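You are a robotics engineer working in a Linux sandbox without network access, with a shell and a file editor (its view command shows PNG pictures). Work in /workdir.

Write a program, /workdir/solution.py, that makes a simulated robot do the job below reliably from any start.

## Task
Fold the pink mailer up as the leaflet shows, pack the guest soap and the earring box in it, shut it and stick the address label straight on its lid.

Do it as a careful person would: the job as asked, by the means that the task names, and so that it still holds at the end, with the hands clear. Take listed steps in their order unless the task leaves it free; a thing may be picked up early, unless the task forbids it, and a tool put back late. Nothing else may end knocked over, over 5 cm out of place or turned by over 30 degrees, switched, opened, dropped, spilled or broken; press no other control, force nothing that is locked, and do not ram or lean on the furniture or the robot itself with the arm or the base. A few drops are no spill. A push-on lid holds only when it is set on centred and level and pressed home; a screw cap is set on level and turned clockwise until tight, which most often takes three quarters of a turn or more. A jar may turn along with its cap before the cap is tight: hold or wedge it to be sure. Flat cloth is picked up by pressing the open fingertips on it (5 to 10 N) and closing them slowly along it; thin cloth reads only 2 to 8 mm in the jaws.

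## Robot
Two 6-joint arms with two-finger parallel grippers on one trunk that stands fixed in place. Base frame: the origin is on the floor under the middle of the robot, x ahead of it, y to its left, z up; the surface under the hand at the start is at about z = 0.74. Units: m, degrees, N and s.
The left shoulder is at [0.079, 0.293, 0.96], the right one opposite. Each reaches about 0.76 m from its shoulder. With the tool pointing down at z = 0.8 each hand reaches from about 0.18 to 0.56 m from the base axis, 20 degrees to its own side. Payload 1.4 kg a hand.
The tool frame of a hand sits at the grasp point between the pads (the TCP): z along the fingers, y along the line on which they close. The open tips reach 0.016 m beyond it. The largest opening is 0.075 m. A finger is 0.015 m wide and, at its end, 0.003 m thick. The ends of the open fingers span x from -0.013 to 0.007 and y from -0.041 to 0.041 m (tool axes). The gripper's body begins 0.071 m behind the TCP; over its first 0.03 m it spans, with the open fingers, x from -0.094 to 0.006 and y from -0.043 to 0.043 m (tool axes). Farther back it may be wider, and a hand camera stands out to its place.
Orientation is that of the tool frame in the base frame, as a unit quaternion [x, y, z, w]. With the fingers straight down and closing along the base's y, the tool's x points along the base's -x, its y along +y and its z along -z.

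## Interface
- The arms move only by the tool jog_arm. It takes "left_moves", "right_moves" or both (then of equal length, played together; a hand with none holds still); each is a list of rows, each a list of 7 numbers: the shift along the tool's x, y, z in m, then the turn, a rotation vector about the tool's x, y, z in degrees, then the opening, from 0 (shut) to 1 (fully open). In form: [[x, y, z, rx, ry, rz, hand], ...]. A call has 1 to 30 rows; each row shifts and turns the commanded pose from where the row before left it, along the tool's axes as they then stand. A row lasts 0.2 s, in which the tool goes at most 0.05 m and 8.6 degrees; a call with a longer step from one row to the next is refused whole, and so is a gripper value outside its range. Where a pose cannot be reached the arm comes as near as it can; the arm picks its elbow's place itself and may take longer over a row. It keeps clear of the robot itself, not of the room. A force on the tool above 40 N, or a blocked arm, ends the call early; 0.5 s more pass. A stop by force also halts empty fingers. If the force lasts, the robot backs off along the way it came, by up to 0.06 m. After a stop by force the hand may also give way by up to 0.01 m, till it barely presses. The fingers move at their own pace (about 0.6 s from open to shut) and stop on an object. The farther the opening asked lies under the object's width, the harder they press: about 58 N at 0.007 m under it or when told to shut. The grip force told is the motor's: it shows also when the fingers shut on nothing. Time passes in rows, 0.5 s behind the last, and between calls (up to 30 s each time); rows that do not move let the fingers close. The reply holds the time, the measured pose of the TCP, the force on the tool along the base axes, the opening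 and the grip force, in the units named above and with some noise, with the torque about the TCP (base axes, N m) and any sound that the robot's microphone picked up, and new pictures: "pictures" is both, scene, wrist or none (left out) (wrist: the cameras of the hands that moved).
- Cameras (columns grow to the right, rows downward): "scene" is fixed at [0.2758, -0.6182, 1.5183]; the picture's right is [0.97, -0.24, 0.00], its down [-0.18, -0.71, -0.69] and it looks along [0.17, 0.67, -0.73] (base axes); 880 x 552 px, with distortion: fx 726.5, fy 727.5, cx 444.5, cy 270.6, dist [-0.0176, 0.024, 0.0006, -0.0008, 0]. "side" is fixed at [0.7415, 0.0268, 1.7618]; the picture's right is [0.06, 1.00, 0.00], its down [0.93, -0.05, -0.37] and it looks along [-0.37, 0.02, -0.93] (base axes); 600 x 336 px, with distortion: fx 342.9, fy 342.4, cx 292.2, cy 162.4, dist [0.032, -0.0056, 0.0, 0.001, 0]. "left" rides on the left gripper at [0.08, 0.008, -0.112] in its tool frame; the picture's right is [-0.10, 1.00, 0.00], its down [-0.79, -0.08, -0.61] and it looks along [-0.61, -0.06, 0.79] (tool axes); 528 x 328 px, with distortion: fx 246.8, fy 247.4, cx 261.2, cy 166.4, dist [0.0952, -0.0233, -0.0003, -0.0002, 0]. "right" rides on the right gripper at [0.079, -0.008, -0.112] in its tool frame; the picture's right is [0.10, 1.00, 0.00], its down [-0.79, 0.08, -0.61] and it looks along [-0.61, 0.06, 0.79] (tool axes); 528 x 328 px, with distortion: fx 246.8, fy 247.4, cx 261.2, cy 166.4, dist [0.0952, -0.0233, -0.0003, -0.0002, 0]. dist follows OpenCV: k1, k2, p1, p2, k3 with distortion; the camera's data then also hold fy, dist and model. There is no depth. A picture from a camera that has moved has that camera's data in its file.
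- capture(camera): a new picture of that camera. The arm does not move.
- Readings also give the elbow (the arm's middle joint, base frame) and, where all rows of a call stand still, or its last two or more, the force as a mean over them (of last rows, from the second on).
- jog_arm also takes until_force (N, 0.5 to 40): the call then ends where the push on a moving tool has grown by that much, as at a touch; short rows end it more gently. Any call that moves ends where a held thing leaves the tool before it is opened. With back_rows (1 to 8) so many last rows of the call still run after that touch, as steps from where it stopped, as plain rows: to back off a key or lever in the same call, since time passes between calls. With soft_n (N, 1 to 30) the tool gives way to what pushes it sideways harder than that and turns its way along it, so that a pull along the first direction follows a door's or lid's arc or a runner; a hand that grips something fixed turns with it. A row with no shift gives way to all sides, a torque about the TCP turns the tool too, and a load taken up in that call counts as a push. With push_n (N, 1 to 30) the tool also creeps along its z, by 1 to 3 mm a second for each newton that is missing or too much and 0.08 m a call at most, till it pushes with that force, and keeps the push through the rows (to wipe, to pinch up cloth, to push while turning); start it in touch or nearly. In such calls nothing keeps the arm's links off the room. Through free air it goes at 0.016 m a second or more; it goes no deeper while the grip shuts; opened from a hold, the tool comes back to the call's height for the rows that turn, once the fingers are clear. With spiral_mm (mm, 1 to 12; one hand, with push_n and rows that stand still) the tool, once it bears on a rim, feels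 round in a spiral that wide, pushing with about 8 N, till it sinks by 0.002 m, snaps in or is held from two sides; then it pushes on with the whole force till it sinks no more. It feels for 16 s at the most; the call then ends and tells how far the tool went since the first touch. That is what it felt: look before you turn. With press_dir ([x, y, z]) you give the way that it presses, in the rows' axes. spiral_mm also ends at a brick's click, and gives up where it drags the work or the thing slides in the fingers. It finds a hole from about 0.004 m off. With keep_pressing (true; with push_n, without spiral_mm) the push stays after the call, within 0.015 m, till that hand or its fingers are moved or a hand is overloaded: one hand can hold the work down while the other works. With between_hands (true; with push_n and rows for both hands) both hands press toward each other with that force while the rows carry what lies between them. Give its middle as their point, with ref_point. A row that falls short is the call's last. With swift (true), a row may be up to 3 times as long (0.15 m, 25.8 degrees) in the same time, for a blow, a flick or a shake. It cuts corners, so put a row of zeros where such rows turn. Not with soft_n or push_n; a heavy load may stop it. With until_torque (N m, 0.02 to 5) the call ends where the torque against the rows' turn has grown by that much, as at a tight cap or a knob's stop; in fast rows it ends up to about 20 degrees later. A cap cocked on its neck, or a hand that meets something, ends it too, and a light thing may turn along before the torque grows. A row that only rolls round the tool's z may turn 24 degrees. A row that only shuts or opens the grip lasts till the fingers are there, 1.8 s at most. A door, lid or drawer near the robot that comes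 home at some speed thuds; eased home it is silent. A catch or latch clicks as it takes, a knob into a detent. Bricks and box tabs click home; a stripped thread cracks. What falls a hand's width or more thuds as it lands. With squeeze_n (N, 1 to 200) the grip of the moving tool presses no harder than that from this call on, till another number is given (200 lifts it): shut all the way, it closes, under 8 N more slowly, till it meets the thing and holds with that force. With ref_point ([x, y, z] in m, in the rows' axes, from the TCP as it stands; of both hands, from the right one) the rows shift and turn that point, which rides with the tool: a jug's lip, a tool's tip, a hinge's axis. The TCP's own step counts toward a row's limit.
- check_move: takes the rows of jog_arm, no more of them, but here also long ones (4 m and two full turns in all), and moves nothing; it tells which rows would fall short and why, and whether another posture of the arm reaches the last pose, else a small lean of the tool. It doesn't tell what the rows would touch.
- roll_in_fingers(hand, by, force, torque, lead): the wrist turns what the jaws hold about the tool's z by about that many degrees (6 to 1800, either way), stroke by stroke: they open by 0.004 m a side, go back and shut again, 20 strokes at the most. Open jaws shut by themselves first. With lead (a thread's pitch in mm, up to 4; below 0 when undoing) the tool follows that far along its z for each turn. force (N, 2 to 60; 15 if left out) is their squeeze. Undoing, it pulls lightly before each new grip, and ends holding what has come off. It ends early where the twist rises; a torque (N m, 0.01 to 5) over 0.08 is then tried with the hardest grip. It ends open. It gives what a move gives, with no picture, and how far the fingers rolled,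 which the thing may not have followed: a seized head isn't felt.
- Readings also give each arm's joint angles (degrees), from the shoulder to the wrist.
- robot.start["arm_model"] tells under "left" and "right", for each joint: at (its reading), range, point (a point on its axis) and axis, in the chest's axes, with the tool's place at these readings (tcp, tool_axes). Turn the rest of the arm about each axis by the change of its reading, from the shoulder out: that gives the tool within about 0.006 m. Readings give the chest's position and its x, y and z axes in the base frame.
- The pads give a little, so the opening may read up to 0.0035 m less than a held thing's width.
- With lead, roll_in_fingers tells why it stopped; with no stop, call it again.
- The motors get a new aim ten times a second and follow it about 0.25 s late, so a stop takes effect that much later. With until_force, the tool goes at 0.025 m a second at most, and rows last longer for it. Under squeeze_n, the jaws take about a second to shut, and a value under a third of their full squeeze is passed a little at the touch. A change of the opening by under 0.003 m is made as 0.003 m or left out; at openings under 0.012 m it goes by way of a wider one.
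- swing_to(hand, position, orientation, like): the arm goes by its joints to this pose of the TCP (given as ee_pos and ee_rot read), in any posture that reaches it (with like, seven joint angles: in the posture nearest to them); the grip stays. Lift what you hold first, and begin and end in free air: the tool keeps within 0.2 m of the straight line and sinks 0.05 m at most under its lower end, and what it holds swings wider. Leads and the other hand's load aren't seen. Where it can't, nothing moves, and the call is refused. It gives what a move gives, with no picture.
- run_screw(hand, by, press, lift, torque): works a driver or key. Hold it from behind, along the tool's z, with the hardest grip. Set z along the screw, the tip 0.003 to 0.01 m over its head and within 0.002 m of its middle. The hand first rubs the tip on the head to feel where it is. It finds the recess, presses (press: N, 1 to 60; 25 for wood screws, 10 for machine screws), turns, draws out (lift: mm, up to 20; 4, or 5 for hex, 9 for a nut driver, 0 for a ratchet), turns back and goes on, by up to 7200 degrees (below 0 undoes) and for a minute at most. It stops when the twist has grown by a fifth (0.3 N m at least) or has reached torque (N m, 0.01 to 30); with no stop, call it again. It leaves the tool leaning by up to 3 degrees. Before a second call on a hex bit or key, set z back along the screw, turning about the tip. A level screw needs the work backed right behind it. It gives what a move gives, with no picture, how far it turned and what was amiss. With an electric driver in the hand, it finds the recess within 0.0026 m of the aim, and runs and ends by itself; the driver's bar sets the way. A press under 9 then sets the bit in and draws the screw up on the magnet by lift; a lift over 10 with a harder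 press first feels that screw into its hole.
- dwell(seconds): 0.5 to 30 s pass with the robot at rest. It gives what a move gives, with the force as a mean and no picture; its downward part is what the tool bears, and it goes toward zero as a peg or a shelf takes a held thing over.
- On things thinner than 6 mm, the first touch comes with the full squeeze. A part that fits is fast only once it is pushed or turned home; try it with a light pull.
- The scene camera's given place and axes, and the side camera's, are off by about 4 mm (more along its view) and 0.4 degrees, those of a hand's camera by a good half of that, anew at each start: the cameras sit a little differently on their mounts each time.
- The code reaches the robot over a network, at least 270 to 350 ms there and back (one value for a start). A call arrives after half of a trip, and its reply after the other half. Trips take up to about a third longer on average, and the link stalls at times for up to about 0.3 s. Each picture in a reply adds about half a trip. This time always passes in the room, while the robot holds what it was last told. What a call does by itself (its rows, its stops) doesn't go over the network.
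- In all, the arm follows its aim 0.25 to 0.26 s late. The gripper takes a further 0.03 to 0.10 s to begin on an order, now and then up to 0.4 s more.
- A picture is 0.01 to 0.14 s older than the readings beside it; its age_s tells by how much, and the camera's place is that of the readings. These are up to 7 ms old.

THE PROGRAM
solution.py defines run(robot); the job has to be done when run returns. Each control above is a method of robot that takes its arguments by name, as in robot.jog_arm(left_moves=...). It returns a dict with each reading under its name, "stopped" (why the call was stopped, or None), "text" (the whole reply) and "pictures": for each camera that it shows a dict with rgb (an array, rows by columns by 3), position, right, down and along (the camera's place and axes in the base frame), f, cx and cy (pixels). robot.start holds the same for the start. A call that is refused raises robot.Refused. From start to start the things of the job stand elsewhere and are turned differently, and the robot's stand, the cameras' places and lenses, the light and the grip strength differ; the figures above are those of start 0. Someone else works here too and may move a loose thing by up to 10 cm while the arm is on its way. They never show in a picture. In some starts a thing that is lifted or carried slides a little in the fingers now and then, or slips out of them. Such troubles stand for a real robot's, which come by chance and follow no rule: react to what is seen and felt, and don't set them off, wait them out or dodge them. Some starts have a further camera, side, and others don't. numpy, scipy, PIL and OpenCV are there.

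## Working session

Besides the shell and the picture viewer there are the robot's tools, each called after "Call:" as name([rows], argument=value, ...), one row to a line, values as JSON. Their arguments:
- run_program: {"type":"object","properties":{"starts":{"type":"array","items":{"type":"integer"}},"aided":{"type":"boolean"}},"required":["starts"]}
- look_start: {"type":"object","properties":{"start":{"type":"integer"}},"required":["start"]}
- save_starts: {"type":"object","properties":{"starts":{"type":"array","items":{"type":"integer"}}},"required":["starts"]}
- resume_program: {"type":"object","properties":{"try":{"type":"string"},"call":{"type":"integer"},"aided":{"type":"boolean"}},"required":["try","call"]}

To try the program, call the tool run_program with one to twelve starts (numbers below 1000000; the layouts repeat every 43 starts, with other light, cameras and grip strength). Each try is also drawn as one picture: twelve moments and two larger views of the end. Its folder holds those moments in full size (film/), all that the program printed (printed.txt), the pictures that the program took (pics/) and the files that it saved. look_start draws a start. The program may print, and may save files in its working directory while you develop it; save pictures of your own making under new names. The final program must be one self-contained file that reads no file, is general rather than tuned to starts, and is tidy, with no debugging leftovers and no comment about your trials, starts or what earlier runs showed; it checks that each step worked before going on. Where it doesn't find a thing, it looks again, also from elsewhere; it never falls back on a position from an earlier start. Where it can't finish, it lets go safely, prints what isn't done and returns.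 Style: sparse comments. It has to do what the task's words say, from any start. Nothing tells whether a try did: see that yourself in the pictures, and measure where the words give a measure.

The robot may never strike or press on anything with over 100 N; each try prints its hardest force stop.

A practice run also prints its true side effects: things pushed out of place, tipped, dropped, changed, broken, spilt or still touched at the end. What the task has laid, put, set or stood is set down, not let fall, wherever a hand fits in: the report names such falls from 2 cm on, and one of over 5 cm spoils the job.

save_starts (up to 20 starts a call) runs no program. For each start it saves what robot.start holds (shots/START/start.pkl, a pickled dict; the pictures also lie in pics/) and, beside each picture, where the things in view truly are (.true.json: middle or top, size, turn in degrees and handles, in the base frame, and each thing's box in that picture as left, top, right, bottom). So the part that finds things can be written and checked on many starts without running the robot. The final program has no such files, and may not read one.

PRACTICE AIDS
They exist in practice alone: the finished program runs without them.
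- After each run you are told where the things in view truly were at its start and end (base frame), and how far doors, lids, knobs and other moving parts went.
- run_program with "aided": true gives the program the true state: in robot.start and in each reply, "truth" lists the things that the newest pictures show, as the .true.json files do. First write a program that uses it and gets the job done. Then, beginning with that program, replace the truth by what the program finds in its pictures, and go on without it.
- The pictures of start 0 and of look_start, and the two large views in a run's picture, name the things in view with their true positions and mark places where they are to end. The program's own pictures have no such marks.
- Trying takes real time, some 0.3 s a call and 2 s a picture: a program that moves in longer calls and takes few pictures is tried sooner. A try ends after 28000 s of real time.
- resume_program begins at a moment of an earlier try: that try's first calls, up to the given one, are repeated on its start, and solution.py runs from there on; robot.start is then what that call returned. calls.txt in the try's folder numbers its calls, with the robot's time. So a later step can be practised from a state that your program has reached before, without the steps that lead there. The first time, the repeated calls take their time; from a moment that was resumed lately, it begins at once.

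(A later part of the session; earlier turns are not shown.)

```bash
cd /workdir; sed -n 860,1229p dev/job.py; cat dev/first.py
```

```text
            return self.shift_back(name)
        self.run(self.away("right"))
        if not any(self.grips(name, [PACK_LEAN])):
            self.park(name, [self.M])
        taken, _ = self.take(name, [PACK_LEAN])
        try:
            self.lay_in(name, taken.R)
        except (Blocked, Unreachable):
            if self.holds(name):
                self.put(name, taken.arrive((0, 4, 36), 85), 0)
            raise

    def lay_in(self, name, R):
        place = pose(PACKING[name])
        stroke = Stroke(self, "left", R, frame=self.M @ place).arrive((-195 - place[0, 3], 0, 38), 36)
        self.check_hold(name, self.run(stroke.by(Z * 44, step=22), pictures="wrist"))
        self.locate()
        stroke.frame = self.M @ place
        self.check_hold(name, self.run(stroke.to((0, -10, 82), step=35).to((0, 4, 76)).wait(1)))
        stroke.frame = stroke.frame @ pose(np.clip(stroke.p - stroke.reached(), -4, 4) * (1, 1, 0))
        self.put(name, stroke, CARD)
        self.run(stroke.to((0, -6, 80), step=20).by(vec(0, -45, 25), step=26), squeeze_n=200)

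    def inside(self, name):
        """Where a thing lies in the mailer, or None."""
        score, P = find_block([self.look(hand) for hand in HANDS], name, (*SIZES[name][:2], 0), CARD + 18, self.M[:2, 3], 90)
        place = (inv(self.M) @ P)[:2, 3]
        if score > 0.35 and (abs(place) < (70, 36)).all():
            self.things[name] = turned_like(P, self.M, name)
            return tuple(place)

    def packed(self, name):
        """Whether a thing is in the mailer and leaves room for the tuck flap behind the front wall."""
        place = self.inside(name)
        return bool(place) and place[1] - SIZES[name][1] / 2 > -43

    def shift_back(self, name):
        P = self.things[name]
        stroke = Stroke(self, "left", upright(Y, PACK_LEAN), gap=SIZES[name][0] + 14, frame=P).arrive((0, -6, 85), 110)
        self.run(stroke.to((0, 4, 60)).to((0, 4, CARD + 7)).wait(1), self.away("right"))
        stroke.gap = 0
        self.run(stroke.wait(4), squeeze_n=13)
        stroke.by(8 * Z).frame = self.M @ pose(((inv(self.M) @ P)[0, 3], PACKING[name][1], 0))
        self.put(name, stroke, CARD)
        self.run(stroke.to((0, -6, 80), step=20).by(vec(0, -45, 25), step=26), squeeze_n=200)

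    def intrusion(self, P):
        """How deep points lie in the feeder or the leaflet."""
        F, L = at(inv(self.feeder), P), at(inv(self.leaflet), P)
        feeder = np.minimum(60 - abs(F[..., 0]), 68 - abs(F[..., 1] - 41))
        return np.maximum(feeder, np.minimum(200 - abs(L[..., 0]), L[..., 1]))

    def place_for(self, zone, least, turn):
        """The place within both arms' reach, near the middle, at which the zone stays clear."""
        places = [flat_pose(x, y, turn - 90) for x in range(int(max(least, min(self.edge + 85, 420))), 441, 5) for y in range(-40, 131, 10) if x + 0.8 * y < 505]
        remote = lambda x, y: np.hypot(x - 402, y - 10) / 7 + 0.6 * max(0, 388 - x)
        return min(places, key=lambda M: remote(*M[:2, 3]) + max(0, self.intrusion(at(M, zone)).max() + 12))

    def way_to(self, goal, cell=20, notch=7.5):
        """Poses of the flat blank from here to the goal, on which it brushes against as little as possible."""
        steps = np.arange(-8, 10), np.arange(-17, 15), np.arange(0, 360, notch)
        x, y, yaw = goal[0, 3] + cell * steps[0], goal[1, 3] + cell * steps[1], yaw_of(goal) + steps[2]
        turned = np.array([OUTLINE[::5, 0] @ rot(Z * a).T for a in yaw])
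        toll = np.full((len(x), len(y), len(yaw)), 1e6)
        for i, j in itertools.product(range(1, len(x) - 1), range(1, len(y) - 1)):
            P = turned + (x[i], y[j], TABLE)
            depth = np.maximum(self.intrusion(P), 80 - P[..., 0]).max(1)
            remote = max(0, np.hypot(x[i] - 60, abs(y[j]) + 212) - 575) + max(0, min(goal[0, 3], self.M[0, 3]) - 20 - x[i])
            remote += 2 * max(0, min(self.edge + 115, goal[0, 3]) - x[i])
            toll[i, j] = np.maximum(depth + 20, 0) ** 2 / 300 + remote / 15
        length = np.linalg.norm(np.indices((3, 3, 3)) - 1, axis=0)
        cost = np.full(toll.shape, 1e9)
        cost[8, 17, 0] = 0
        for _ in range(60):
            cost = np.minimum(cost, grey_erosion(cost, structure=-length, mode="wrap") + toll)
        node = (np.clip(abs(x - self.M[0, 3]).argmin(), 1, len(x) - 2), np.clip(abs(y - self.M[1, 3]).argmin(), 1, len(y) - 2),
                int(np.round((yaw_of(self.M) - yaw_of(goal)) / notch)))
        track = [node]
        while cost[node[0], node[1], node[2] % len(yaw)] > 0:
            near = cost[node[0] - 1:node[0] + 2, node[1] - 1:node[1] + 2].take(node[2] + np.arange(-1, 2), 2, mode="wrap") + length
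            near[1, 1, 1] = np.inf
            node = tuple(np.add(node, np.unravel_index(near.argmin(), near.shape)) - 1)
            track.append(node)
        track = np.array([(x[i], y[j], yaw_of(goal) + k * notch) for i, j, k in track])
        track[0] = *self.M[:2, 3], track[0, 2] + wrap(yaw_of(self.M) - track[0, 2])
        for _ in range(3):
            track[1:-1] = (track[:-2] + track[1:-1] + track[2:]) / 3
        return [flat_pose(*node) for node in track]

    def slide(self, way, pads, presses, lean):
        """Two fingertips press on the mailer at the pads and take it through the places in way."""
        start, strokes = self.M, []
        for hand, p, press in zip(HANDS, pads, presses):
            R = start[:3, :3].T @ self.slide_axes(hand, [at(M, p) for M in (start, *way)], lean)
            strokes.append(Stroke(self, hand, R, frame=start).arrive(p - 14 * unit(press), 90 + p[2] / 2))
            strokes[-1].to(p + 1.5 * unit(press), force=0.7 * press, step=6).wait(1)
        self.run(*strokes)
        for first in range(0, len(way), 5):
            part = way[first:first + 5]
            for stroke, p, press in zip(strokes, pads, presses):
                if press[2]:
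                    stroke.touched(CARD)
                for T in inv(start) @ np.array(part):
                    lead = (1.5 - 0.3 * press[2]) * unit((at(T, p) - stroke.p) * (1, 1, 0) + 1e-6)
                    stroke.to(at(T, p), force=lead + T[:3, :3] @ press, step=15)
            self.M = part[-1]
            self.watch(*(stroke.wait(1) for stroke in strokes))
            if self.astray(part[-1], 30, 12):
                break
        for stroke, press in zip(strokes, presses):
            stroke.stay()
            stroke.to(force=press * Z, rows=2).to(rows=2).by(-14 * unit(T[:3, :3] @ press), step=14)
        self.run(*strokes)

    def slide_axes(self, hand, tips, lean):
        far = max(tips, key=lambda t: np.linalg.norm((t - self.arms[hand].points[0])[:2]))
        return self.eased(hand, placed(np.eye(4), far + Z * 30, upright(SIDE[hand] * Y, lean)))[:3, :3]

    def leg(self, way, pads):
        """How many places of the way the hands can follow with their fingertips on these pads."""
        for count, M in enumerate([self.M, *way]):
            left, right = tips = at(M, pads)
            spans = [np.linalg.norm((tip - self.arms[hand].points[0])[:2]) for hand, tip in zip(HANDS, tips)]
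            if left[1] - right[1] < 165 or tips[:, 0].min() < max(self.edge + 22, 270) or max(spans) > 590 \
                    or min(spans) < 295 or abs(yaw_of(inv(self.M) @ M)) > 65:
                return count - 1
        return len(way)

    def bring_blank(self):
        way = self.way_to(self.work)
        for name in self.things:
            if self.in_the_way(self.things[name], way[1:] + [self.work]):
                self.park(name, way)
                self.clear()
        way = way[1:] or [self.work]
        pairs = [np.array(pair) for pair in itertools.permutations(PADS, 2) if np.linalg.norm(pair[0] - pair[1]) > 270]
        pads = max(pairs, key=lambda pads: self.leg(way, pads) + np.ptp(at(self.M, pads)[:, 1]) / 800 + np.linalg.norm(pads[0] - pads[1]) / 800)
        if self.leg(way, pads) < 1:
            raise Unreachable("the blank is out of reach")
        self.slide(way[:self.leg(way, pads)], pads, [-10 * Z] * 2, 12)

    def bring_box(self, goal):
        turn, shift = np.clip(wrap(yaw_of(goal) - yaw_of(self.M)), -60, 60), goal[:3, 3] - self.M[:3, 3]
        count = int(max(abs(turn) / 5, np.linalg.norm(shift) / 12, 2))
        self.slide([pose(self.M[:3, 3] + s * shift, rot(Z * s * turn) @ self.M[:3, :3])
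                    for s in np.arange(1, count + 1) / count], [vec(s * 97, 0, 48) for s in (-1, 1)], [4 * X, -4 * X], 28)

    def survey(self):
        """Looks over the table for its edge, the leaflet, the things and the label."""
        views = []
        for x, lean in ((295, 0), (380, 27)):
            paths = {h: self.cross(h, self.eased(h, placed(flat_pose(x, -s * 280, -90), (0, 0, 240), upright(Y, lean))), TABLE + 140)
                     for h, s in SIDE.items()}
            self.play(paths, dict.fromkeys(HANDS, 0), rest=1, pictures="both")
            views += [self.look(h) for h in HANDS]
        grid = table_grid((760, 0), 330, 6, 0)
        seen = sum(evidence(view, "paper", grid) * (evidence(view, "card", grid) < 0) for view in views)
        _, M = match(np.clip(seen, -1, 1) * (grid[..., 0] > 540), grid, [rectangle(200, 40)], range(-105, -74, 3), 30)
        self.leaflet = M @ pose(-40 * Y)
        views += [self.look("scene"), View(self.robot.start["pictures"]["scene"], self.tints.get("scene", CARD_TINT))]
        self.edge = table_edge(views) + 12
        self.things = {name: self.seek(name, views) for name in PACKING}
        self.feeder = self.seek("label", views)

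    def seek(self, name, views, guess=None):
        """Finds a thing or the label on its side of the table, and looks again from elsewhere till it is sure."""
        hand, base, yaws = ("right", FEEDER, range(-130, -49, 8)) if name == "label" else ("left", 0, range(0, 180, 10))
        s, best = -SIDE[hand], (0.45, None)
        find = lambda views: find_block(views, name, SIZES[name], base, (450, s * 290), 250, yaws)
        if views:
            score, guess = find(views)
            if score > 0.72:
                return guess
        above = np.clip(guess[0, 3] - 25, 280, 560), np.clip(s * guess[1, 3], 150, 450)
        for x, y in (above, (400, 330), (300, 350), (520, 250), (430, 430), (380, 170)):
            y = max(y, (s * self.M[1, 3] + 225) * (self.angles["back"] > 60))
            T = self.eased(hand, placed(flat_pose(x, s * y, -90), (0, 0, 200), upright(Y, 8)))
            self.play({hand: self.rise(hand, TABLE + 130)}, {hand: self.gap[hand]})
            self.play({hand: self.swing(hand, T)}, {hand: 0}, rest=2, pictures="wrist")
            best = max(best, find([self.look(hand)]), key=lambda found: found[0])
            if best[0] > 0.58:
                break
        if best[1] is None:
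            raise Trouble(f"the {name} is not to be found")
        return best[1]

    def until(self, done, step, *args, creases=(), tries=3):
        """Repeats a step, which may bend these creases, till it is seen to have worked."""
        why = "it did not take"
        for _ in range(tries):
            if done():
                return
            try:
                step(*args)
            except Trouble as trouble:
                why = self.note(trouble)
            self.clear(*creases)
        if not done():
            raise Trouble(f"{step.__name__.replace('_', ' ')} failed: {why}")

    def crease(self, name, angle, step, *args, also=(), tries=4):
        self.until(lambda: self.angles[name] > angle, step, *args, creases=[name, *also], tries=tries)

    def keep_near(self, goal, shift, turn, step, *args):
        """Brings the mailer back if it has strayed; the work goes on even where that does not quite succeed."""
        for _ in range(3):
            if self.astray(goal, shift, turn):
                try:
                    step(*args)
                except Trouble as trouble:
                    self.note(trouble)
                self.clear()

    def prepare(self):
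        for tries_left in (2, 1, 0):
            self.find_blank()
            if self.calibrate():
                break
            if not tries_left:
                raise Trouble("the blank is not to be seen")
            self.run(*(self.away(hand) for hand in HANDS))
        self.survey()
        self.clear()

    def arrange(self):
        self.work = self.place_for(*CREASING)
        ready = lambda: not self.astray(self.work, 28, 10) and not any(self.in_the_way(P, [self.work]) for P in self.things.values())
        self.until(ready, self.bring_blank, tries=10)

    def make_creases(self):
        for hand in HANDS[::-1]:
            self.crease(hand + " back ear", 70, self.fold_back_ear, hand)
            self.keep_near(self.work, 35, 12, self.square)
        self.until(lambda: self.angles["base"] + self.angles["back"] > 9, self.crease_back, "right", creases=["base", "back"])
        self.crease("front", 74, self.fold_front, "left", also=["left front ear", "right front ear"])
        self.keep_near(self.work, 25, 7, self.square)
        for hand in HANDS:
            self.crease(hand + " front ear", 68, self.fold_front_ear, hand)
        self.keep_near(self.work, 25, 7, self.square)
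        for hand in HANDS:
            self.crease(hand + " wall", 15, self.crease_side, hand)

    def make_walls(self):
        self.until(self.walled, self.build_walls, creases=side_creases(*HANDS) + ["lid"])
        self.loose = {"lid"}
        self.angles.update({name: 90 for name in NAMES if name in ("front", "back") or "ear" in name}, base=0)
        self.angles.update(zip(side_creases(*HANDS), (90, 81, 99) * 2))
        self.work = self.place_for(*CLOSING)

    def keep_box(self):
        self.keep_near(self.work, 22, 7, self.bring_box, self.work)

    def fill(self):
        self.keep_box()
        for name in PACKING:
            self.until(lambda: self.packed(name), self.pack, name, tries=4)
            del self.things[name]

    def shut(self):
        self.keep_box()
        self.crease("tuck", 48, self.fold_tuck, also=["lid", "left wing", "right wing"])
        self.keep_box()
        self.until(lambda: min(self.angles[name] for name in LID_FLAPS[1:]) > 78, self.fold_wings, creases=["lid", *LID_FLAPS])
        self.keep_box()
        self.loose = {"lid", "tuck"}
        self.until(lambda: self.tucked() and self.lid_angle() > 86.5, self.close_lid, creases=["lid", "tuck"], tries=4)

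    def label_plan(self):
        """Tool axes that reach the label's free edge, and a place for the mailer where they reach its lid."""
        grips = itertools.product((15, 22, 30, 38, 46, 54), range(-60, 61, 15), (1, -1))
        places = list(itertools.product((410, 450, 490), (0, -45, 45), range(-75, 76, 15), (23, 31)))
        places.sort(key=lambda p: p[0] + abs(p[1]) + 2 * abs(p[2] + 5) + 20 * p[3])
        places[:0] = [(*self.M[:2, 3], yaw_of(self.M) + 90, slope) for slope in (23, 31)]
        for pitch, turn, side in sorted(grips, key=lambda g: g[0] + 0.4 * abs(g[1])):
            grip = lambda pitch: rot(-X * pitch) @ rot(Z * turn) @ facing(Y, side * X)
            if not self.reaches("right", *(placed(self.feeder, p, grip(pitch)) for p in label_way(grip(pitch), FEEDER)), room=8):
                continue
            for x, y, yaw, slope in places:
                M = flat_pose(x, y, yaw - 90)
                poses = [placed(M @ LABEL_PLACE, p, grip(slope)) for p in label_way(grip(slope), LID)]
                if self.intrusion(at(M, BOX_RIM)).max() < -25 and self.reaches("right", *poses, room=20) \
                        and self.label_pin(M @ LABEL_PLACE, poses)[0] > 36:
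                    return grip(pitch), grip(slope), M
        raise Unreachable("the label is out of reach")

    def label_pin(self, F, others):
        """The room, place and axes with which the left hand best holds the label down beside the right one."""
        best = (-np.inf, None, None)
        for x, heading, lean in itertools.product((-28, 0, 28), (-65, -35), (30, 40)):
            p, R = vec(x, 22, LID), F[:3, :3].T @ facing(leaning((-Y, lean), (X, -5)), rot(Z * heading) @ X)
            poses = [placed(F, p + z * Z, R) for z in (0, 45)]
            if self.reaches("left", *poses):
                room = min(self.apart(P, T) for P in poses for T in others[:2])
                best = max(best, (room, p, R), key=lambda b: b[0])
                if best[0] > 44:
                    break
        return best

    def away(self, hand):
        T = inv(self.M) @ self.eased(hand, placed(flat_pose(350, -SIDE[hand] * 340, -90), Z * 170, upright(unit((-SIDE[hand], 0.6, 0)), 15)))
        return Stroke(self, hand, T[:3, :3], gap=OPEN).arrive(at(T, TIP), 130)

    def take_label(self, R):
        """Pinches a corner of the label and lifts it off the feeder."""
        high = self.feeder[:3, :3].T @ self.eased("right", placed(self.feeder, (0, -10, 140), upright(Y, 10)))[:3, :3]
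        self.run(Stroke(self, "right", high, frame=self.feeder).arrive((0, -10, 140), 130).wait(1), self.away("left"), pictures="wrist")
        score, P = find_block([self.look("right")], "label", SIZES["label"], FEEDER, self.feeder[:2, 3], 100, yaw_of(self.feeder) + np.arange(-30, 31, 6))
        moved = score < 0.6 or np.linalg.norm((inv(self.feeder) @ P)[:2, 3]) > 30
        self.feeder = P if score > 0.6 else self.seek("label", [], self.feeder)
        if moved:
            raise Trouble("the label is not where it was")
        p, before, _, above = label_way(R, FEEDER)
        stroke = Stroke(self, "right", R, gap=24, frame=self.feeder).arrive(before, 140)
        self.run(stroke.wait(1))
        self.run(stroke.to(p, step=8))
        self.run(stroke.to(p + 0.6 * (p - stroke.reached())).wait(1))
        stroke.gap = 0
        self.run(stroke.wait(4), squeeze_n=200)
        self.run(stroke.by(28 * Z).wait(1))
        self.run(stroke.to(above + 10 * Z))

    def lay_label(self, R):
        p, back, clear, above = label_way(R, LID)
        stroke = Stroke(self, "right", R, frame=self.M @ LABEL_PLACE).arrive(above + 10 * Z, 150)
        self.run(stroke)
        self.watch(self.aside("left"), stroke.wait(1))
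        stroke.frame = F = self.M @ LABEL_PLACE
        self.run(stroke.to(p + 22 * Z).wait(1))
        self.run(stroke.to(p + 7 * Z, step=5).wait(1))
        _, spot, axes = self.label_pin(F, [placed(F, q, R) for q in (p, back, clear)])
        pin = Stroke(self, "left", axes, frame=F).arrive(spot + 40 * Z, 120)
        self.run(pin)
        self.run(pin.to(spot + 8 * Z).to(spot, force=-7 * Z, rows=3).wait(1))
        self.run(stroke.to(gap=9).by(3 * Z).wait(1))
        self.run(stroke.to(back + 10 * Z, step=6))
        self.run(pin.to(rows=1).by(Z * 25, step=13))
        self.run(self.away("left"))
        self.run(stroke.to(clear, step=20))

    def smooth_label(self):
        self.run(self.away("right"))
        dabs = [at(LABEL_PLACE, (x, y, LID)) for x, y in ((-30, 22), (0, 22), (30, 22), (30, 0), (30, -22), (0, -22), (-30, -22), (-30, 0), (0, 0))]
        far = max(at(self.M, dabs), key=lambda p: np.linalg.norm(p - self.arms["left"].points[0]))
        R = self.M[:3, :3].T @ self.eased("left", placed(np.eye(4), far + (8, 0, 40), upright(unit((1, -1, 0)), 10)))[:3, :3]
        pin = Stroke(self, "left", R).arrive(dabs[0] + 12 * Z, 110)
        for p in dabs:
            p = p + Z * (51.5 - p[1]) * max(0, cos(self.lid_angle()))
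            pin.to(p + 13 * Z, step=30).to(p, force=-7 * Z, rows=2).wait(1).to(p + 13 * Z, rows=2)
        self.run(pin.by(40 * Z, step=20))

    def label_fit(self):
        """The label's place and turn on the lid, measured from where it belongs, or None."""
        score, P = find_block([self.look(hand) for hand in HANDS], "label", SIZES["label"], LID + 0.5, self.M[:2, 3], 70)
        if score > 0.5:
            return tuple(offset(inv(self.M @ LABEL_PLACE) @ turned_like(P, self.M, "label"))[[0, 1, 5]])

    def apply_label(self):
        take, lay, M = self.label_plan()
        self.keep_near(M, 20, 7, self.bring_box, M)
        self.take_label(take)
        self.lay_label(lay)
        self.laid = True
        self.clear("lid")
        self.smooth_label()

    def label(self):
        self.until(lambda: self.laid and self.label_fit(), self.apply_label, creases=["lid"])
        x, y, turn = self.label_fit()
        if np.hypot(x, y) > 12 or abs(turn) > 5:
            raise Trouble(f"the label is {np.hypot(x, y):.0f} mm off and turned by {turn:.0f} degrees")
"dev top level: dry runs, and hybrid runs in which vision is logged against the truth"
import job,warnings; warnings.simplefilter("ignore")
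from job import *
from harness import *
fake=lambda j:isinstance(j.robot.rb,Fake)
TRUE={'label':'address label'}
def true_state(t,A):
    c=1000*np.array(t['centre']); A=dict(A)
    rock=t['tilt'] if t['tilt']>2 and c[2]>743.5 else 0; A['base']=rock
    if 'back' in A: A['back']-=rock
    return flat_pose(c[0],c[1],t['yaw'])@pose((0,-51.5*(1-cos(rock)),0)),A
class Dev:
    SWEEP=125; DWELL=2; bias=np.eye(4); HELP=True; presses=0
    def note(j,e):
        j.robot.say('TROUBLE',str(e)[:110],[f'{x.name}:{x.lineno}' for x in traceback.extract_tb(e.__traceback__)][1:5]); return e
    def truth(j,n):
        n=TRUE.get(n,n); t=j.robot.O.get(n) or common.load(startno()%43)[1][n]
        return j.bias@flat_pose(1000*t['centre'][0],1000*t['centre'][1],t['yaw'])@pose(R=rot(Z*90*(n=='guest soap')))
    def calibrate(j):
        ok=super().calibrate()
        if fake(j): return True
        t=j.robot.fresh.get('pink mailer')
        if t: j.bias=j.M@inv(true_state(t,{})[0]); j.robot.say('   calibrated',ok,'bias',offset(inv(true_state(t,{})[0])@j.M)[[0,1,2,5]],*[j.arms[h].error for h in HANDS])
        return ok
    def locate(j,*unsure,free=False):
        if fake(j): j.loose|=set(unsure); return
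        before=dict(j.angles); t0=time.process_time(); err=None
        try: super().locate(*unsure,free=free)
        except Trouble as e: err=e
        p=j.robot; t=p.fresh.get('pink mailer'); out=f"   see{'F' if free else ''} {j.share:.2f} {time.process_time()-t0:.1f}s"
        A=truth_of({'truth':p.fresh.values()})[1]
        if t:
            M,A=true_state(t,A); M=j.bias@M; d=offset(inv(M)@j.M)[[0,1,5]]; out+=f' {np.round(d).astype(int)}'
            if j.HELP and (np.hypot(*d[:2])>9 or abs(d[2])>5): j.M=M; out+=' HELPED'; err=None
        else: A.pop('back',0)
        for n,a in A.items():
            e=j.angles[n]-a
            if abs(e)>(4 if n in('back','lid','front') else 8):
                out+=f" {short(n) if n!='base' else 'R'}:{j.angles[n]:.0f}/{a:.0f}"
                if j.HELP and abs(e)>20 and (n in unsure or free and n in j.loose) and n!='base' and 'top' not in n and 'inner' not in n: j.angles[n]=a; out+='HELPED'
        p.say(out); p.sights.append(dict(n=p.n,before=before,unsure=unsure,free=free,M=j.M,angles=dict(j.angles)))
        if err: raise err
    def seek(j,name,views,guess=None):
        if fake(j): return j.truth(name)
        return super().seek(name,views,guess)
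    def inside(j,name):
        d=(inv(j.M)@(j.things[name] if fake(j) else j.truth(name)))[:2,3]; true=tuple(d) if (abs(d)<(70,36)).all() else None
        if fake(j): return true
        r=super().inside(name)
        if j.HELP and (bool(r)!=bool(true) or r and np.linalg.norm(d-r)>9): j.robot.say('   inside HELPED',r,true); j.things[name]=turned_like(j.truth(name),j.M,name); return true
        return r
    def label_fit(j):
        if fake(j): return (0,0,0)
        r=super().label_fit(); j.robot.say('   label fit',r and np.array(r),'true',offset(inv(j.M@LABEL_PLACE)@turned_like(j.truth('label'),j.M,'label'))[[0,1,5]]); return r
    def fold_tuck(j):
        j.SWEEP=(110,125)[startno()%2]; j.robot.say('   SWEEP',j.SWEEP)
        try: super().fold_tuck()
        finally: j.SWEEP=125
    def press_lid(j,*a):
        j.DWELL=(2,20,30,30)[min(j.presses,3)]; j.presses+=1; super().press_lid(*a)
def spy(j):
    old=job.find_block
    def find(views,kind,size,base,centre,half,*a):
        if fake(j): return 0.9,(j.feeder if kind=='label' else j.things[kind])
        s,P=old(views,kind,size,base,centre,half,*a); T=j.truth(kind)
        j.robot.say(f'   find {kind.split()[-1]} {s:.2f}',np.round(offset(inv(T)@turned_like(P,T,kind))[[0,1,5]]).astype(int)); return s,P
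    job.find_block=find
def faked(cls):
    "in dry runs the ops are taken to work"
    cls.sight=lambda *a,**k:True; cls.balance=lambda *a:0; cls.look=lambda j,h:View(j.robot.start['pictures']['scene'])
    cls.check_hold=lambda *a:0; cls.chase=lambda *a:0
    Stroke.rebase=lambda s,t=0:s; Stroke.stay=lambda s:0; Stroke.touched=lambda s,h:0; Stroke.reached=lambda s:s.p
    def wide(n,w):
        old=getattr(cls,n)
        def g(j,*a):
            j.width=lambda h:w(*a)
            try: return old(j,*a)
            finally: j.__dict__.pop('width',None)
        g.__name__=n; setattr(cls,n,g)
    wide('put',lambda n,*a:SIZES[n][0]); wide('fold_wing',lambda *a:6); wide('shut_lid',lambda *a:30)
    oh=cls.haul
    def haul(j,g,*S):
        keep=[(s.p,s.R) for s in S]; oh(j,g,*S)
        for s,k in zip(S,keep): s.p,s.R=k
    cls.haul=haul
    ol=cls.lock_side
    def lock(j,st): ol(j,st); j.locked.add(st.hand)
    cls.lock_side=lock
    of=cls.fold_front
    def ff(j,h): of(j,h); j.angles.update(base=15,back=0)
    ff.__name__='fold_front'; cls.fold_front=ff
STAGES=['prepare','arrange','make_creases','make_walls','fill','shut','label']
def script(j,frm=0,to=7):
    if fake(j) and not hasattr(type(j),'isfaked'): faked(type(j)); type(j).isfaked=1
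    spy(j)
    for n in STAGES[frm:to]:
        j.robot.force=n in getattr(j,'FORCE',())
        try: getattr(j,n)()
        except Trouble as e:
            j.note(e); j.robot.say('## FAILED',n)
            if not (n=='shut' and j.lid_angle()>72): return j.clear()
        j.robot.say('##','labelled' if n=='label' else n,f"{j.reply['clock']:.0f}s",j.M[:2,3],round(yaw_of(j.M)),*([j.edge,j.leaflet[:2,3]] if n=='prepare' else [j.work[:2,3]] if n=='arrange' else []))
```

```bash
cd /workdir; cat dev/harness.py; cat /tmp/edlib.py; cat /tmp/all.sh; cat /tmp/rep.py; cat dev/show.py
```

```text
"dev only: logging proxy, offline stand-in, clearance model"
import sys,os,time,pickle,glob,traceback; sys.path.insert(0,'/workdir/dev')
from core import *
import common
np.set_printoptions(suppress=True,precision=1,linewidth=220)
AB={'front wall':'front','back wall':'back','lid':'lid','tuck flap':'tuck'}
for h in HANDS:
    for a,b in (('front ear','front ear'),('back ear','back ear'),('lid wing','wing'),('outer wall','wall'),('wall top','top'),('inner wall','inner')): AB[f'{h} {a}']=f'{h} {b}'
short=lambda n:(''.join(w[0] for w in n.split()).upper()+('g' if 'wing' in n else '')) if ' ' in n else n[0].upper()
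def startno():
    m=re.search(r'start(\d+)',os.getcwd()); return int(m.group(1)) if m else 20
def truth_of(r):
    A={};M=None;O={}
    for t in r.get('truth') or []:
        n=t['name']
        if n=='pink mailer': M=t
        elif n.startswith('pink mailer ') and 'now' in t: A[AB.get(n[12:],n[12:])]=t['now']
        else: O[n]=t
    return M,A,O
def capsules(arm,q,gap):
    T,P,ax=arm.chain(q); C=[]; g=gap/2
    t=lambda *p:at(T,p)
    for s in (1,-1):
        C+=[('tip',t(-1,s*(g+2),12),t(-8,s*(g+4),-12),4),('finger',t(-8,s*(g+5),-15),t(-15,s*(g+10),-62),13),('finger',t(-18,s*(g+4),-15),t(-62,s*(g+8),-66),10)]
        C+=[('body',t(-16,s*24,-93),t(-72,s*24,-93),24)]
    C+=[('cam',t(80,0,-112),t(88,0,-124),20),('stalk',t(0,0,-125),t(80,0,-122),8),('motor',t(-43,0,-115),P[5],33),('j5',P[5],P[4],36),('j4',P[4],P[3],38),('fore',P[3],P[2],36),('upper',P[2],P[1],40)]
    return C
def segd(a,b,c,d):
    s=np.linspace(0,1,12)[:,None]; P=a+(b-a)*s; e=d-c; u=np.clip((P-c)@e/(e@e+1e-9),0,1); return np.linalg.norm(P-c-u[:,None]*e,axis=1).min()
def clearance(arms,q,gap):
    L,R=[capsules(arms[h],q[h],gap[h]) for h in HANDS]
    A,B=[np.array([[c[1],c[2]] for c in C]) for C in (L,R)]; ra,rb=[np.array([c[3] for c in C]) for C in (L,R)]
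    P=A[:,None,:1]+(A[:,None,1:]-A[:,None,:1])*np.linspace(0,1,12)[:,None]; c=B[None,:,:1]; e=B[None,:,1:]-c
    u=np.clip(((P-c)*e).sum(-1,keepdims=True)/((e*e).sum(-1,keepdims=True)+1e-9),0,1); D=np.linalg.norm(P-c-u*e,axis=-1).min(-1)-ra[:,None]-rb
    lk=np.array([c[0] in('j4','j5','fore','motor') for c in L]); D=D-10*(lk[:,None]&lk)
    i,k=np.unravel_index(D.argmin(),D.shape); best=(round(D[i,k]),L[i][0],R[k][0])
    for h in HANDS: best=min(best,(round(arms[h].room(q[h]))+25,h,'BASE'))
    return best
class Proxy:
    def __init__(s,robot,n0=0):
        s.rb=robot; s.start=robot.start; s.Refused=robot.Refused; s.n=n0; s.log=[]; s.f=open('log.txt','w'); s.job=None; s.t0=time.time(); s.M=None; s.A={}; s.O=truth_of(robot.start)[2]; s.seen={}; s.last=robot.start; s.states={}; s.fresh={}; s.force=False; s.sights=[]
        s.log.append(dict(robot.start,n=n0,tag='start',M=None))
    def say(s,*a): print(*a,file=s.f,flush=True)
    def __getattr__(s,name):
        def call(**k):
            s.snap()
            strip=s.force and name=='jog_arm' and k.get('pictures')=='none'
            if strip: k['pictures']='wrist'
            r=getattr(s.rb,name)(**k); s.n+=1
            if name!='capture': s.fresh={}
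            s.fresh.update({t['name']:t for t in r.get('truth') or []})
            s.note(name,r,k); r=dict(r); r['pictures']={} if strip else dict(r.get('pictures') or {}); return r
        return call
    def snap(s):
        j=s.job
        if j is not None:
            try: s.states[s.n]=pickle.dumps({k:v for k,v in j.__dict__.items() if k not in('robot','reply')})
            except Exception as e: pass
    def note(s,name,r,k):
        st=[f for f in traceback.extract_stack() if not f.filename.endswith('harness.py') and f.name not in('play','move','<module>','run','<lambda>','view','_run_code','_run_module_code','run_path','_run_module_as_main')]
        tag=f'{st[-1].name}:{st[-1].lineno}' if st else ''
        if 'left_ee_pos' in r: s.last=r
        M,A,O=truth_of(r); s.A.update(A); j=s.job; out=[f"{s.n} {s.last['clock']:.0f}s {tag}"]; Mj=getattr(j,'M',None)
        if j is not None and Mj is not None and name!='capture':
            keep=j.reply; j.reply=s.last
            for h in HANDS:
                if h+'_moves' in k or name!='jog_arm':
                    out.append(f"{h[0]}{at(inv(Mj)@j.tool(h),TIP)} F{np.round(Mj[:3,:3].T@np.array(s.last[h+'_contact_force'])).astype(int)} w{j.width(h):.1f}")
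            j.reply=keep
        if M is not None and Mj is not None:
            d=inv(Mj)@flat_pose(1000*M['centre'][0],1000*M['centre'][1],M['yaw']); out.append(f"M({d[0,3]:.0f},{d[1,3]:.0f},{yaw_of(d):.0f}"+(f",t{M['tilt']})" if M['tilt'] else ')'))
        s.O.update(O)
        for n,t in O.items():
            if n in('guest soap','earring box','address label','label feeder') and Mj is not None:
                d=inv(Mj)@getattr(j,'bias',np.eye(4))@pose(1000*np.array(t['centre']),rot(Z*t['yaw'])); w=f"{n.split()[-1]}({d[0,3]:.0f},{d[1,3]:.0f},{d[2,3]:.0f},{yaw_of(d):.0f},t{t['tilt']})"
                key=(tuple(np.round(t['centre'],3)),round(t['yaw']),t['tilt'])
                if s.seen.setdefault(n,key)!=key: out.append(w); s.seen[n]=key
        out.append(' '.join(f"{short(n)}={v:.0f}" for n,v in sorted(A.items())))
        if r.get('stopped'): out.append('STOP '+r['stopped'][11:75])
        for key,v in r.items():
            if 'reach' in key or 'heard' in key or 'sound' in key or 'hits' in key or 'microphone' in key: out.append(f'!! {key[:22]}: {str(v)[:150]}')
        s.say(*out); s.log.append(dict({**s.last,'pictures':{}},**r,n=s.n,tag=tag,M=Mj,wall=time.time()-s.t0,kw=k,A=dict(s.A)))
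    def close(s):
        s.snap(); s.say('wall',round(time.time()-s.t0)); pickle.dump(s.log,open('log.pkl','wb')); pickle.dump(s.states,open('states.pkl','wb')); pickle.dump(s.sights,open('sights.pkl','wb'))
def runjob(robot,cls,script,resume=None):
    p=Proxy(robot,resume[1] if resume else 0)
    if resume:
        j=cls.__new__(cls); j.__dict__.update(pickle.loads(pickle.load(open(f'/workdir/runs/{resume[0]}/states.pkl','rb'))[resume[1]])); j.robot=p; j.reply=robot.start
        if 'left_ee_pos' not in j.reply: j.reply=p.last=[e for e in pickle.load(open(f'/workdir/runs/{resume[0]}/log.pkl','rb')) if e['n']==resume[1]][0]
    else: j=cls(p)
    p.job=j
    if isinstance(robot,Fake): robot.proxy=p
    try: script(j)
    except Exception:
        p.say(traceback.format_exc()[-900:])
        if isinstance(robot,Fake): traceback.print_exc()
    p.close()
class Fake:
    "arms follow the rows exactly; reports reach and arm-arm clearance"
    class Refused(Exception): pass
    worst=(999,); warn=24
    def __init__(s,start,resume=None):
        st,T=common.load(start%43); s.start=dict(st); s.pics=st['pictures']; rig=Rig(s); s.arms=rig.arms; s.T=dict(rig.aim); s.n=0
        if resume:
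            s.start=dict([e for e in pickle.load(open(f'/workdir/runs/{resume[0]}/log.pkl','rb')) if e['n']==resume[1]][0]); s.n=resume[1]
            S=pickle.loads(pickle.load(open(f'/workdir/runs/{resume[0]}/states.pkl','rb'))[resume[1]]); s.T=dict(S['aim']); s.arms=S['arms']
        s.r={k:v for k,v in s.start.items() if k.startswith(HANDS) and 'reach' not in k}; s.r.update(clock=0,pictures={},stopped=None); s.trace=[]
    def jog_arm(s,**k):
        r=dict(s.r); s.n+=1; n=max(len(k.get(h+'_moves',[])) for h in HANDS); q={h:np.array(r[h+'_joint angles'])[Arm.JOINTS] for h in HANDS}; worst=(999,); assert 0<n<=30
        for i in range(n):
            for h in HANDS:
                if h+'_moves' not in k: continue
                row=np.array(k[h+'_moves'][i]); assert np.linalg.norm(row[:3])<=0.05 and (np.linalg.norm(row[3:6])<=8.6),row
                s.T[h]=s.T[h]@nudge(row[:6]*[1000,1000,1000,1,1,1]); r[h+'_width']=row[6]*0.075
                try: q[h]=s.arms[h].joints_for(s.T[h],q[h],-0.3) if not s.arms[h].error.any() else s.arms[h].solve(s.T[h],q[h])
                except Unreachable: print('SHORT',s.n,i,h,q[h])
            gap={h:r[h+'_width']*1000 for h in HANDS}; worst=min(worst,clearance(s.arms,q,gap)+(i,)); s.trace.append((s.n,dict(q),gap))
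        s.worst=min(s.worst,worst)
        if worst[0]<s.warn: print("call",getattr(getattr(s,"proxy",None),"n",s.n-1)+1,'clearance',worst)
        for h in HANDS: r[h+'_joint angles']=np.insert(q[h],2,0); r[h+'_ee_pos']=s.T[h][:3,3]/1000; r[h+'_ee_rot']=Rotation.from_matrix(s.T[h][:3,:3]).as_quat()
        r['clock']+=0.2*n+0.9; s.r=r; return r
    def capture(s,camera): return {'pictures':{camera:s.pics.get(camera,s.pics['scene'])}}
    def dwell(s,seconds): return s.r
    def swing_to(s,**k): return s.r
import re
class F:
    def __init__(s,p): s.p='/workdir/dev/'+p; s.t=open(s.p).read()
    def rep(s,a,b,n=1):
        assert s.t.count(a)>=1,a
        assert n!=1 or s.t.count(a)==1,('many',a)
        s.t=s.t.replace(a,b)
    def body(s,name,new):
        m=re.search(r'    def '+name+r'\(.*?(?=\n    def |\n\nclass |\n\ndef |\Z)',s.t,re.S); assert m,name
        s.t=s.t[:m.start()]+new.strip('\n')+('\n' if new.strip() else '')+s.t[m.end()+(0 if new.strip() else 1):]
    def save(s): open(s.p,'w').write(s.t)
cd /workdir; export OMP_NUM_THREADS=1
for n in "$@"; do python3 dev/dry.py $n > /tmp/dry_$n.txt 2>&1; done
import re,sys
for n in range(43):
    L=open(f'/tmp/d_start{n}/log.txt').read().split('\n'); o=open(f'/tmp/dry_{n}.txt').read().split('\n'); tag={l.split()[0]:l.split()[2] for l in L if re.match(r'\d+ \d+s \S',l)}
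    out=[]; seen={}
    for l in o:
        m=re.match(r"call (\d+) clearance \((-?\d+), '(\w+)', '(\w+)'",l)
        if m: k=tag.get(m.group(1),'?').split(':')[0]; seen[k]=min(seen.get(k,(99,)),(int(m.group(2)),m.group(3)[:2]+m.group(4)[:2]))
        elif l.startswith('SHORT'): seen['SHORT '+tag.get(l.split()[1],'?')]=(0,'')
        elif 'Error' in l: out.append(l[:100])
    out+=[f'{k}{v[0]}{v[1]}' for k,v in seen.items()]+sorted(set(l[8:130] for l in L if l.startswith('TROUBLE')))
    if out or not any('labelled' in l for l in L): print(n,o[-2].split()[-1],*out)
"show.py RUN [from-to | regex]: log lines with only the angles that changed"
import sys,glob,re
arg=sys.argv[2] if len(sys.argv)>2 else '0-9999'; rng=re.fullmatch(r'(\d+)-(\d+)',arg)
for d in sorted(glob.glob(f'/workdir/runs/{sys.argv[1]}*')):
    print('==',d.split('/')[-1]); last={}; cur={}; n=0; on=False
    for l in open(d+'/log.txt'):
        l=l.rstrip(); cur.update(re.findall(r' ([A-Za-z]{1,3})=(-?\d+)',l))
        if re.match(r'\d+ \d+s',l):
            n=int(l.split()[0]); ch={k:v for k,v in sorted(cur.items()) if abs(int(v)-int(last.get(k,0)))>1}
            l=re.sub(r' [A-Za-z]{1,3}=-?\d+','',l); l=re.sub(r'(-?\d+\.\d?)(?=[ \]])',lambda m:str(round(float(m.group(1)))),l); l=re.sub(r' +\]',']',re.sub(r'\[ +','[',re.sub(' +',' ',l)))
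            if 'retreat' in l: l=re.sub(r' [lr]\[-?(1[7-9]|20)\d -?\d+ [12]\d\d\] F\[[^\]]*\] w\d+','',l)
            l=l.replace('(right hand): the force on the tool passed its limit','R').replace('(left hand): the force on the tool passed its limit','L')+' '+' '.join(f'{k}={v}' for k,v in ch.items())
            on=int(rng[1])<=n<=int(rng[2]) if rng else bool(re.search(arg,l))
            if ' look:' in l and not ch: continue
            if on: print('\n'+l[:230],end=''); last.update(ch)
            elif rng: last.update(ch)
        elif l.startswith('  '):
            if on or not rng and re.search(arg,l): print(' |'+l[2:150],end='')
        elif on: print('\n'+l[:100],end='')
    print()
```

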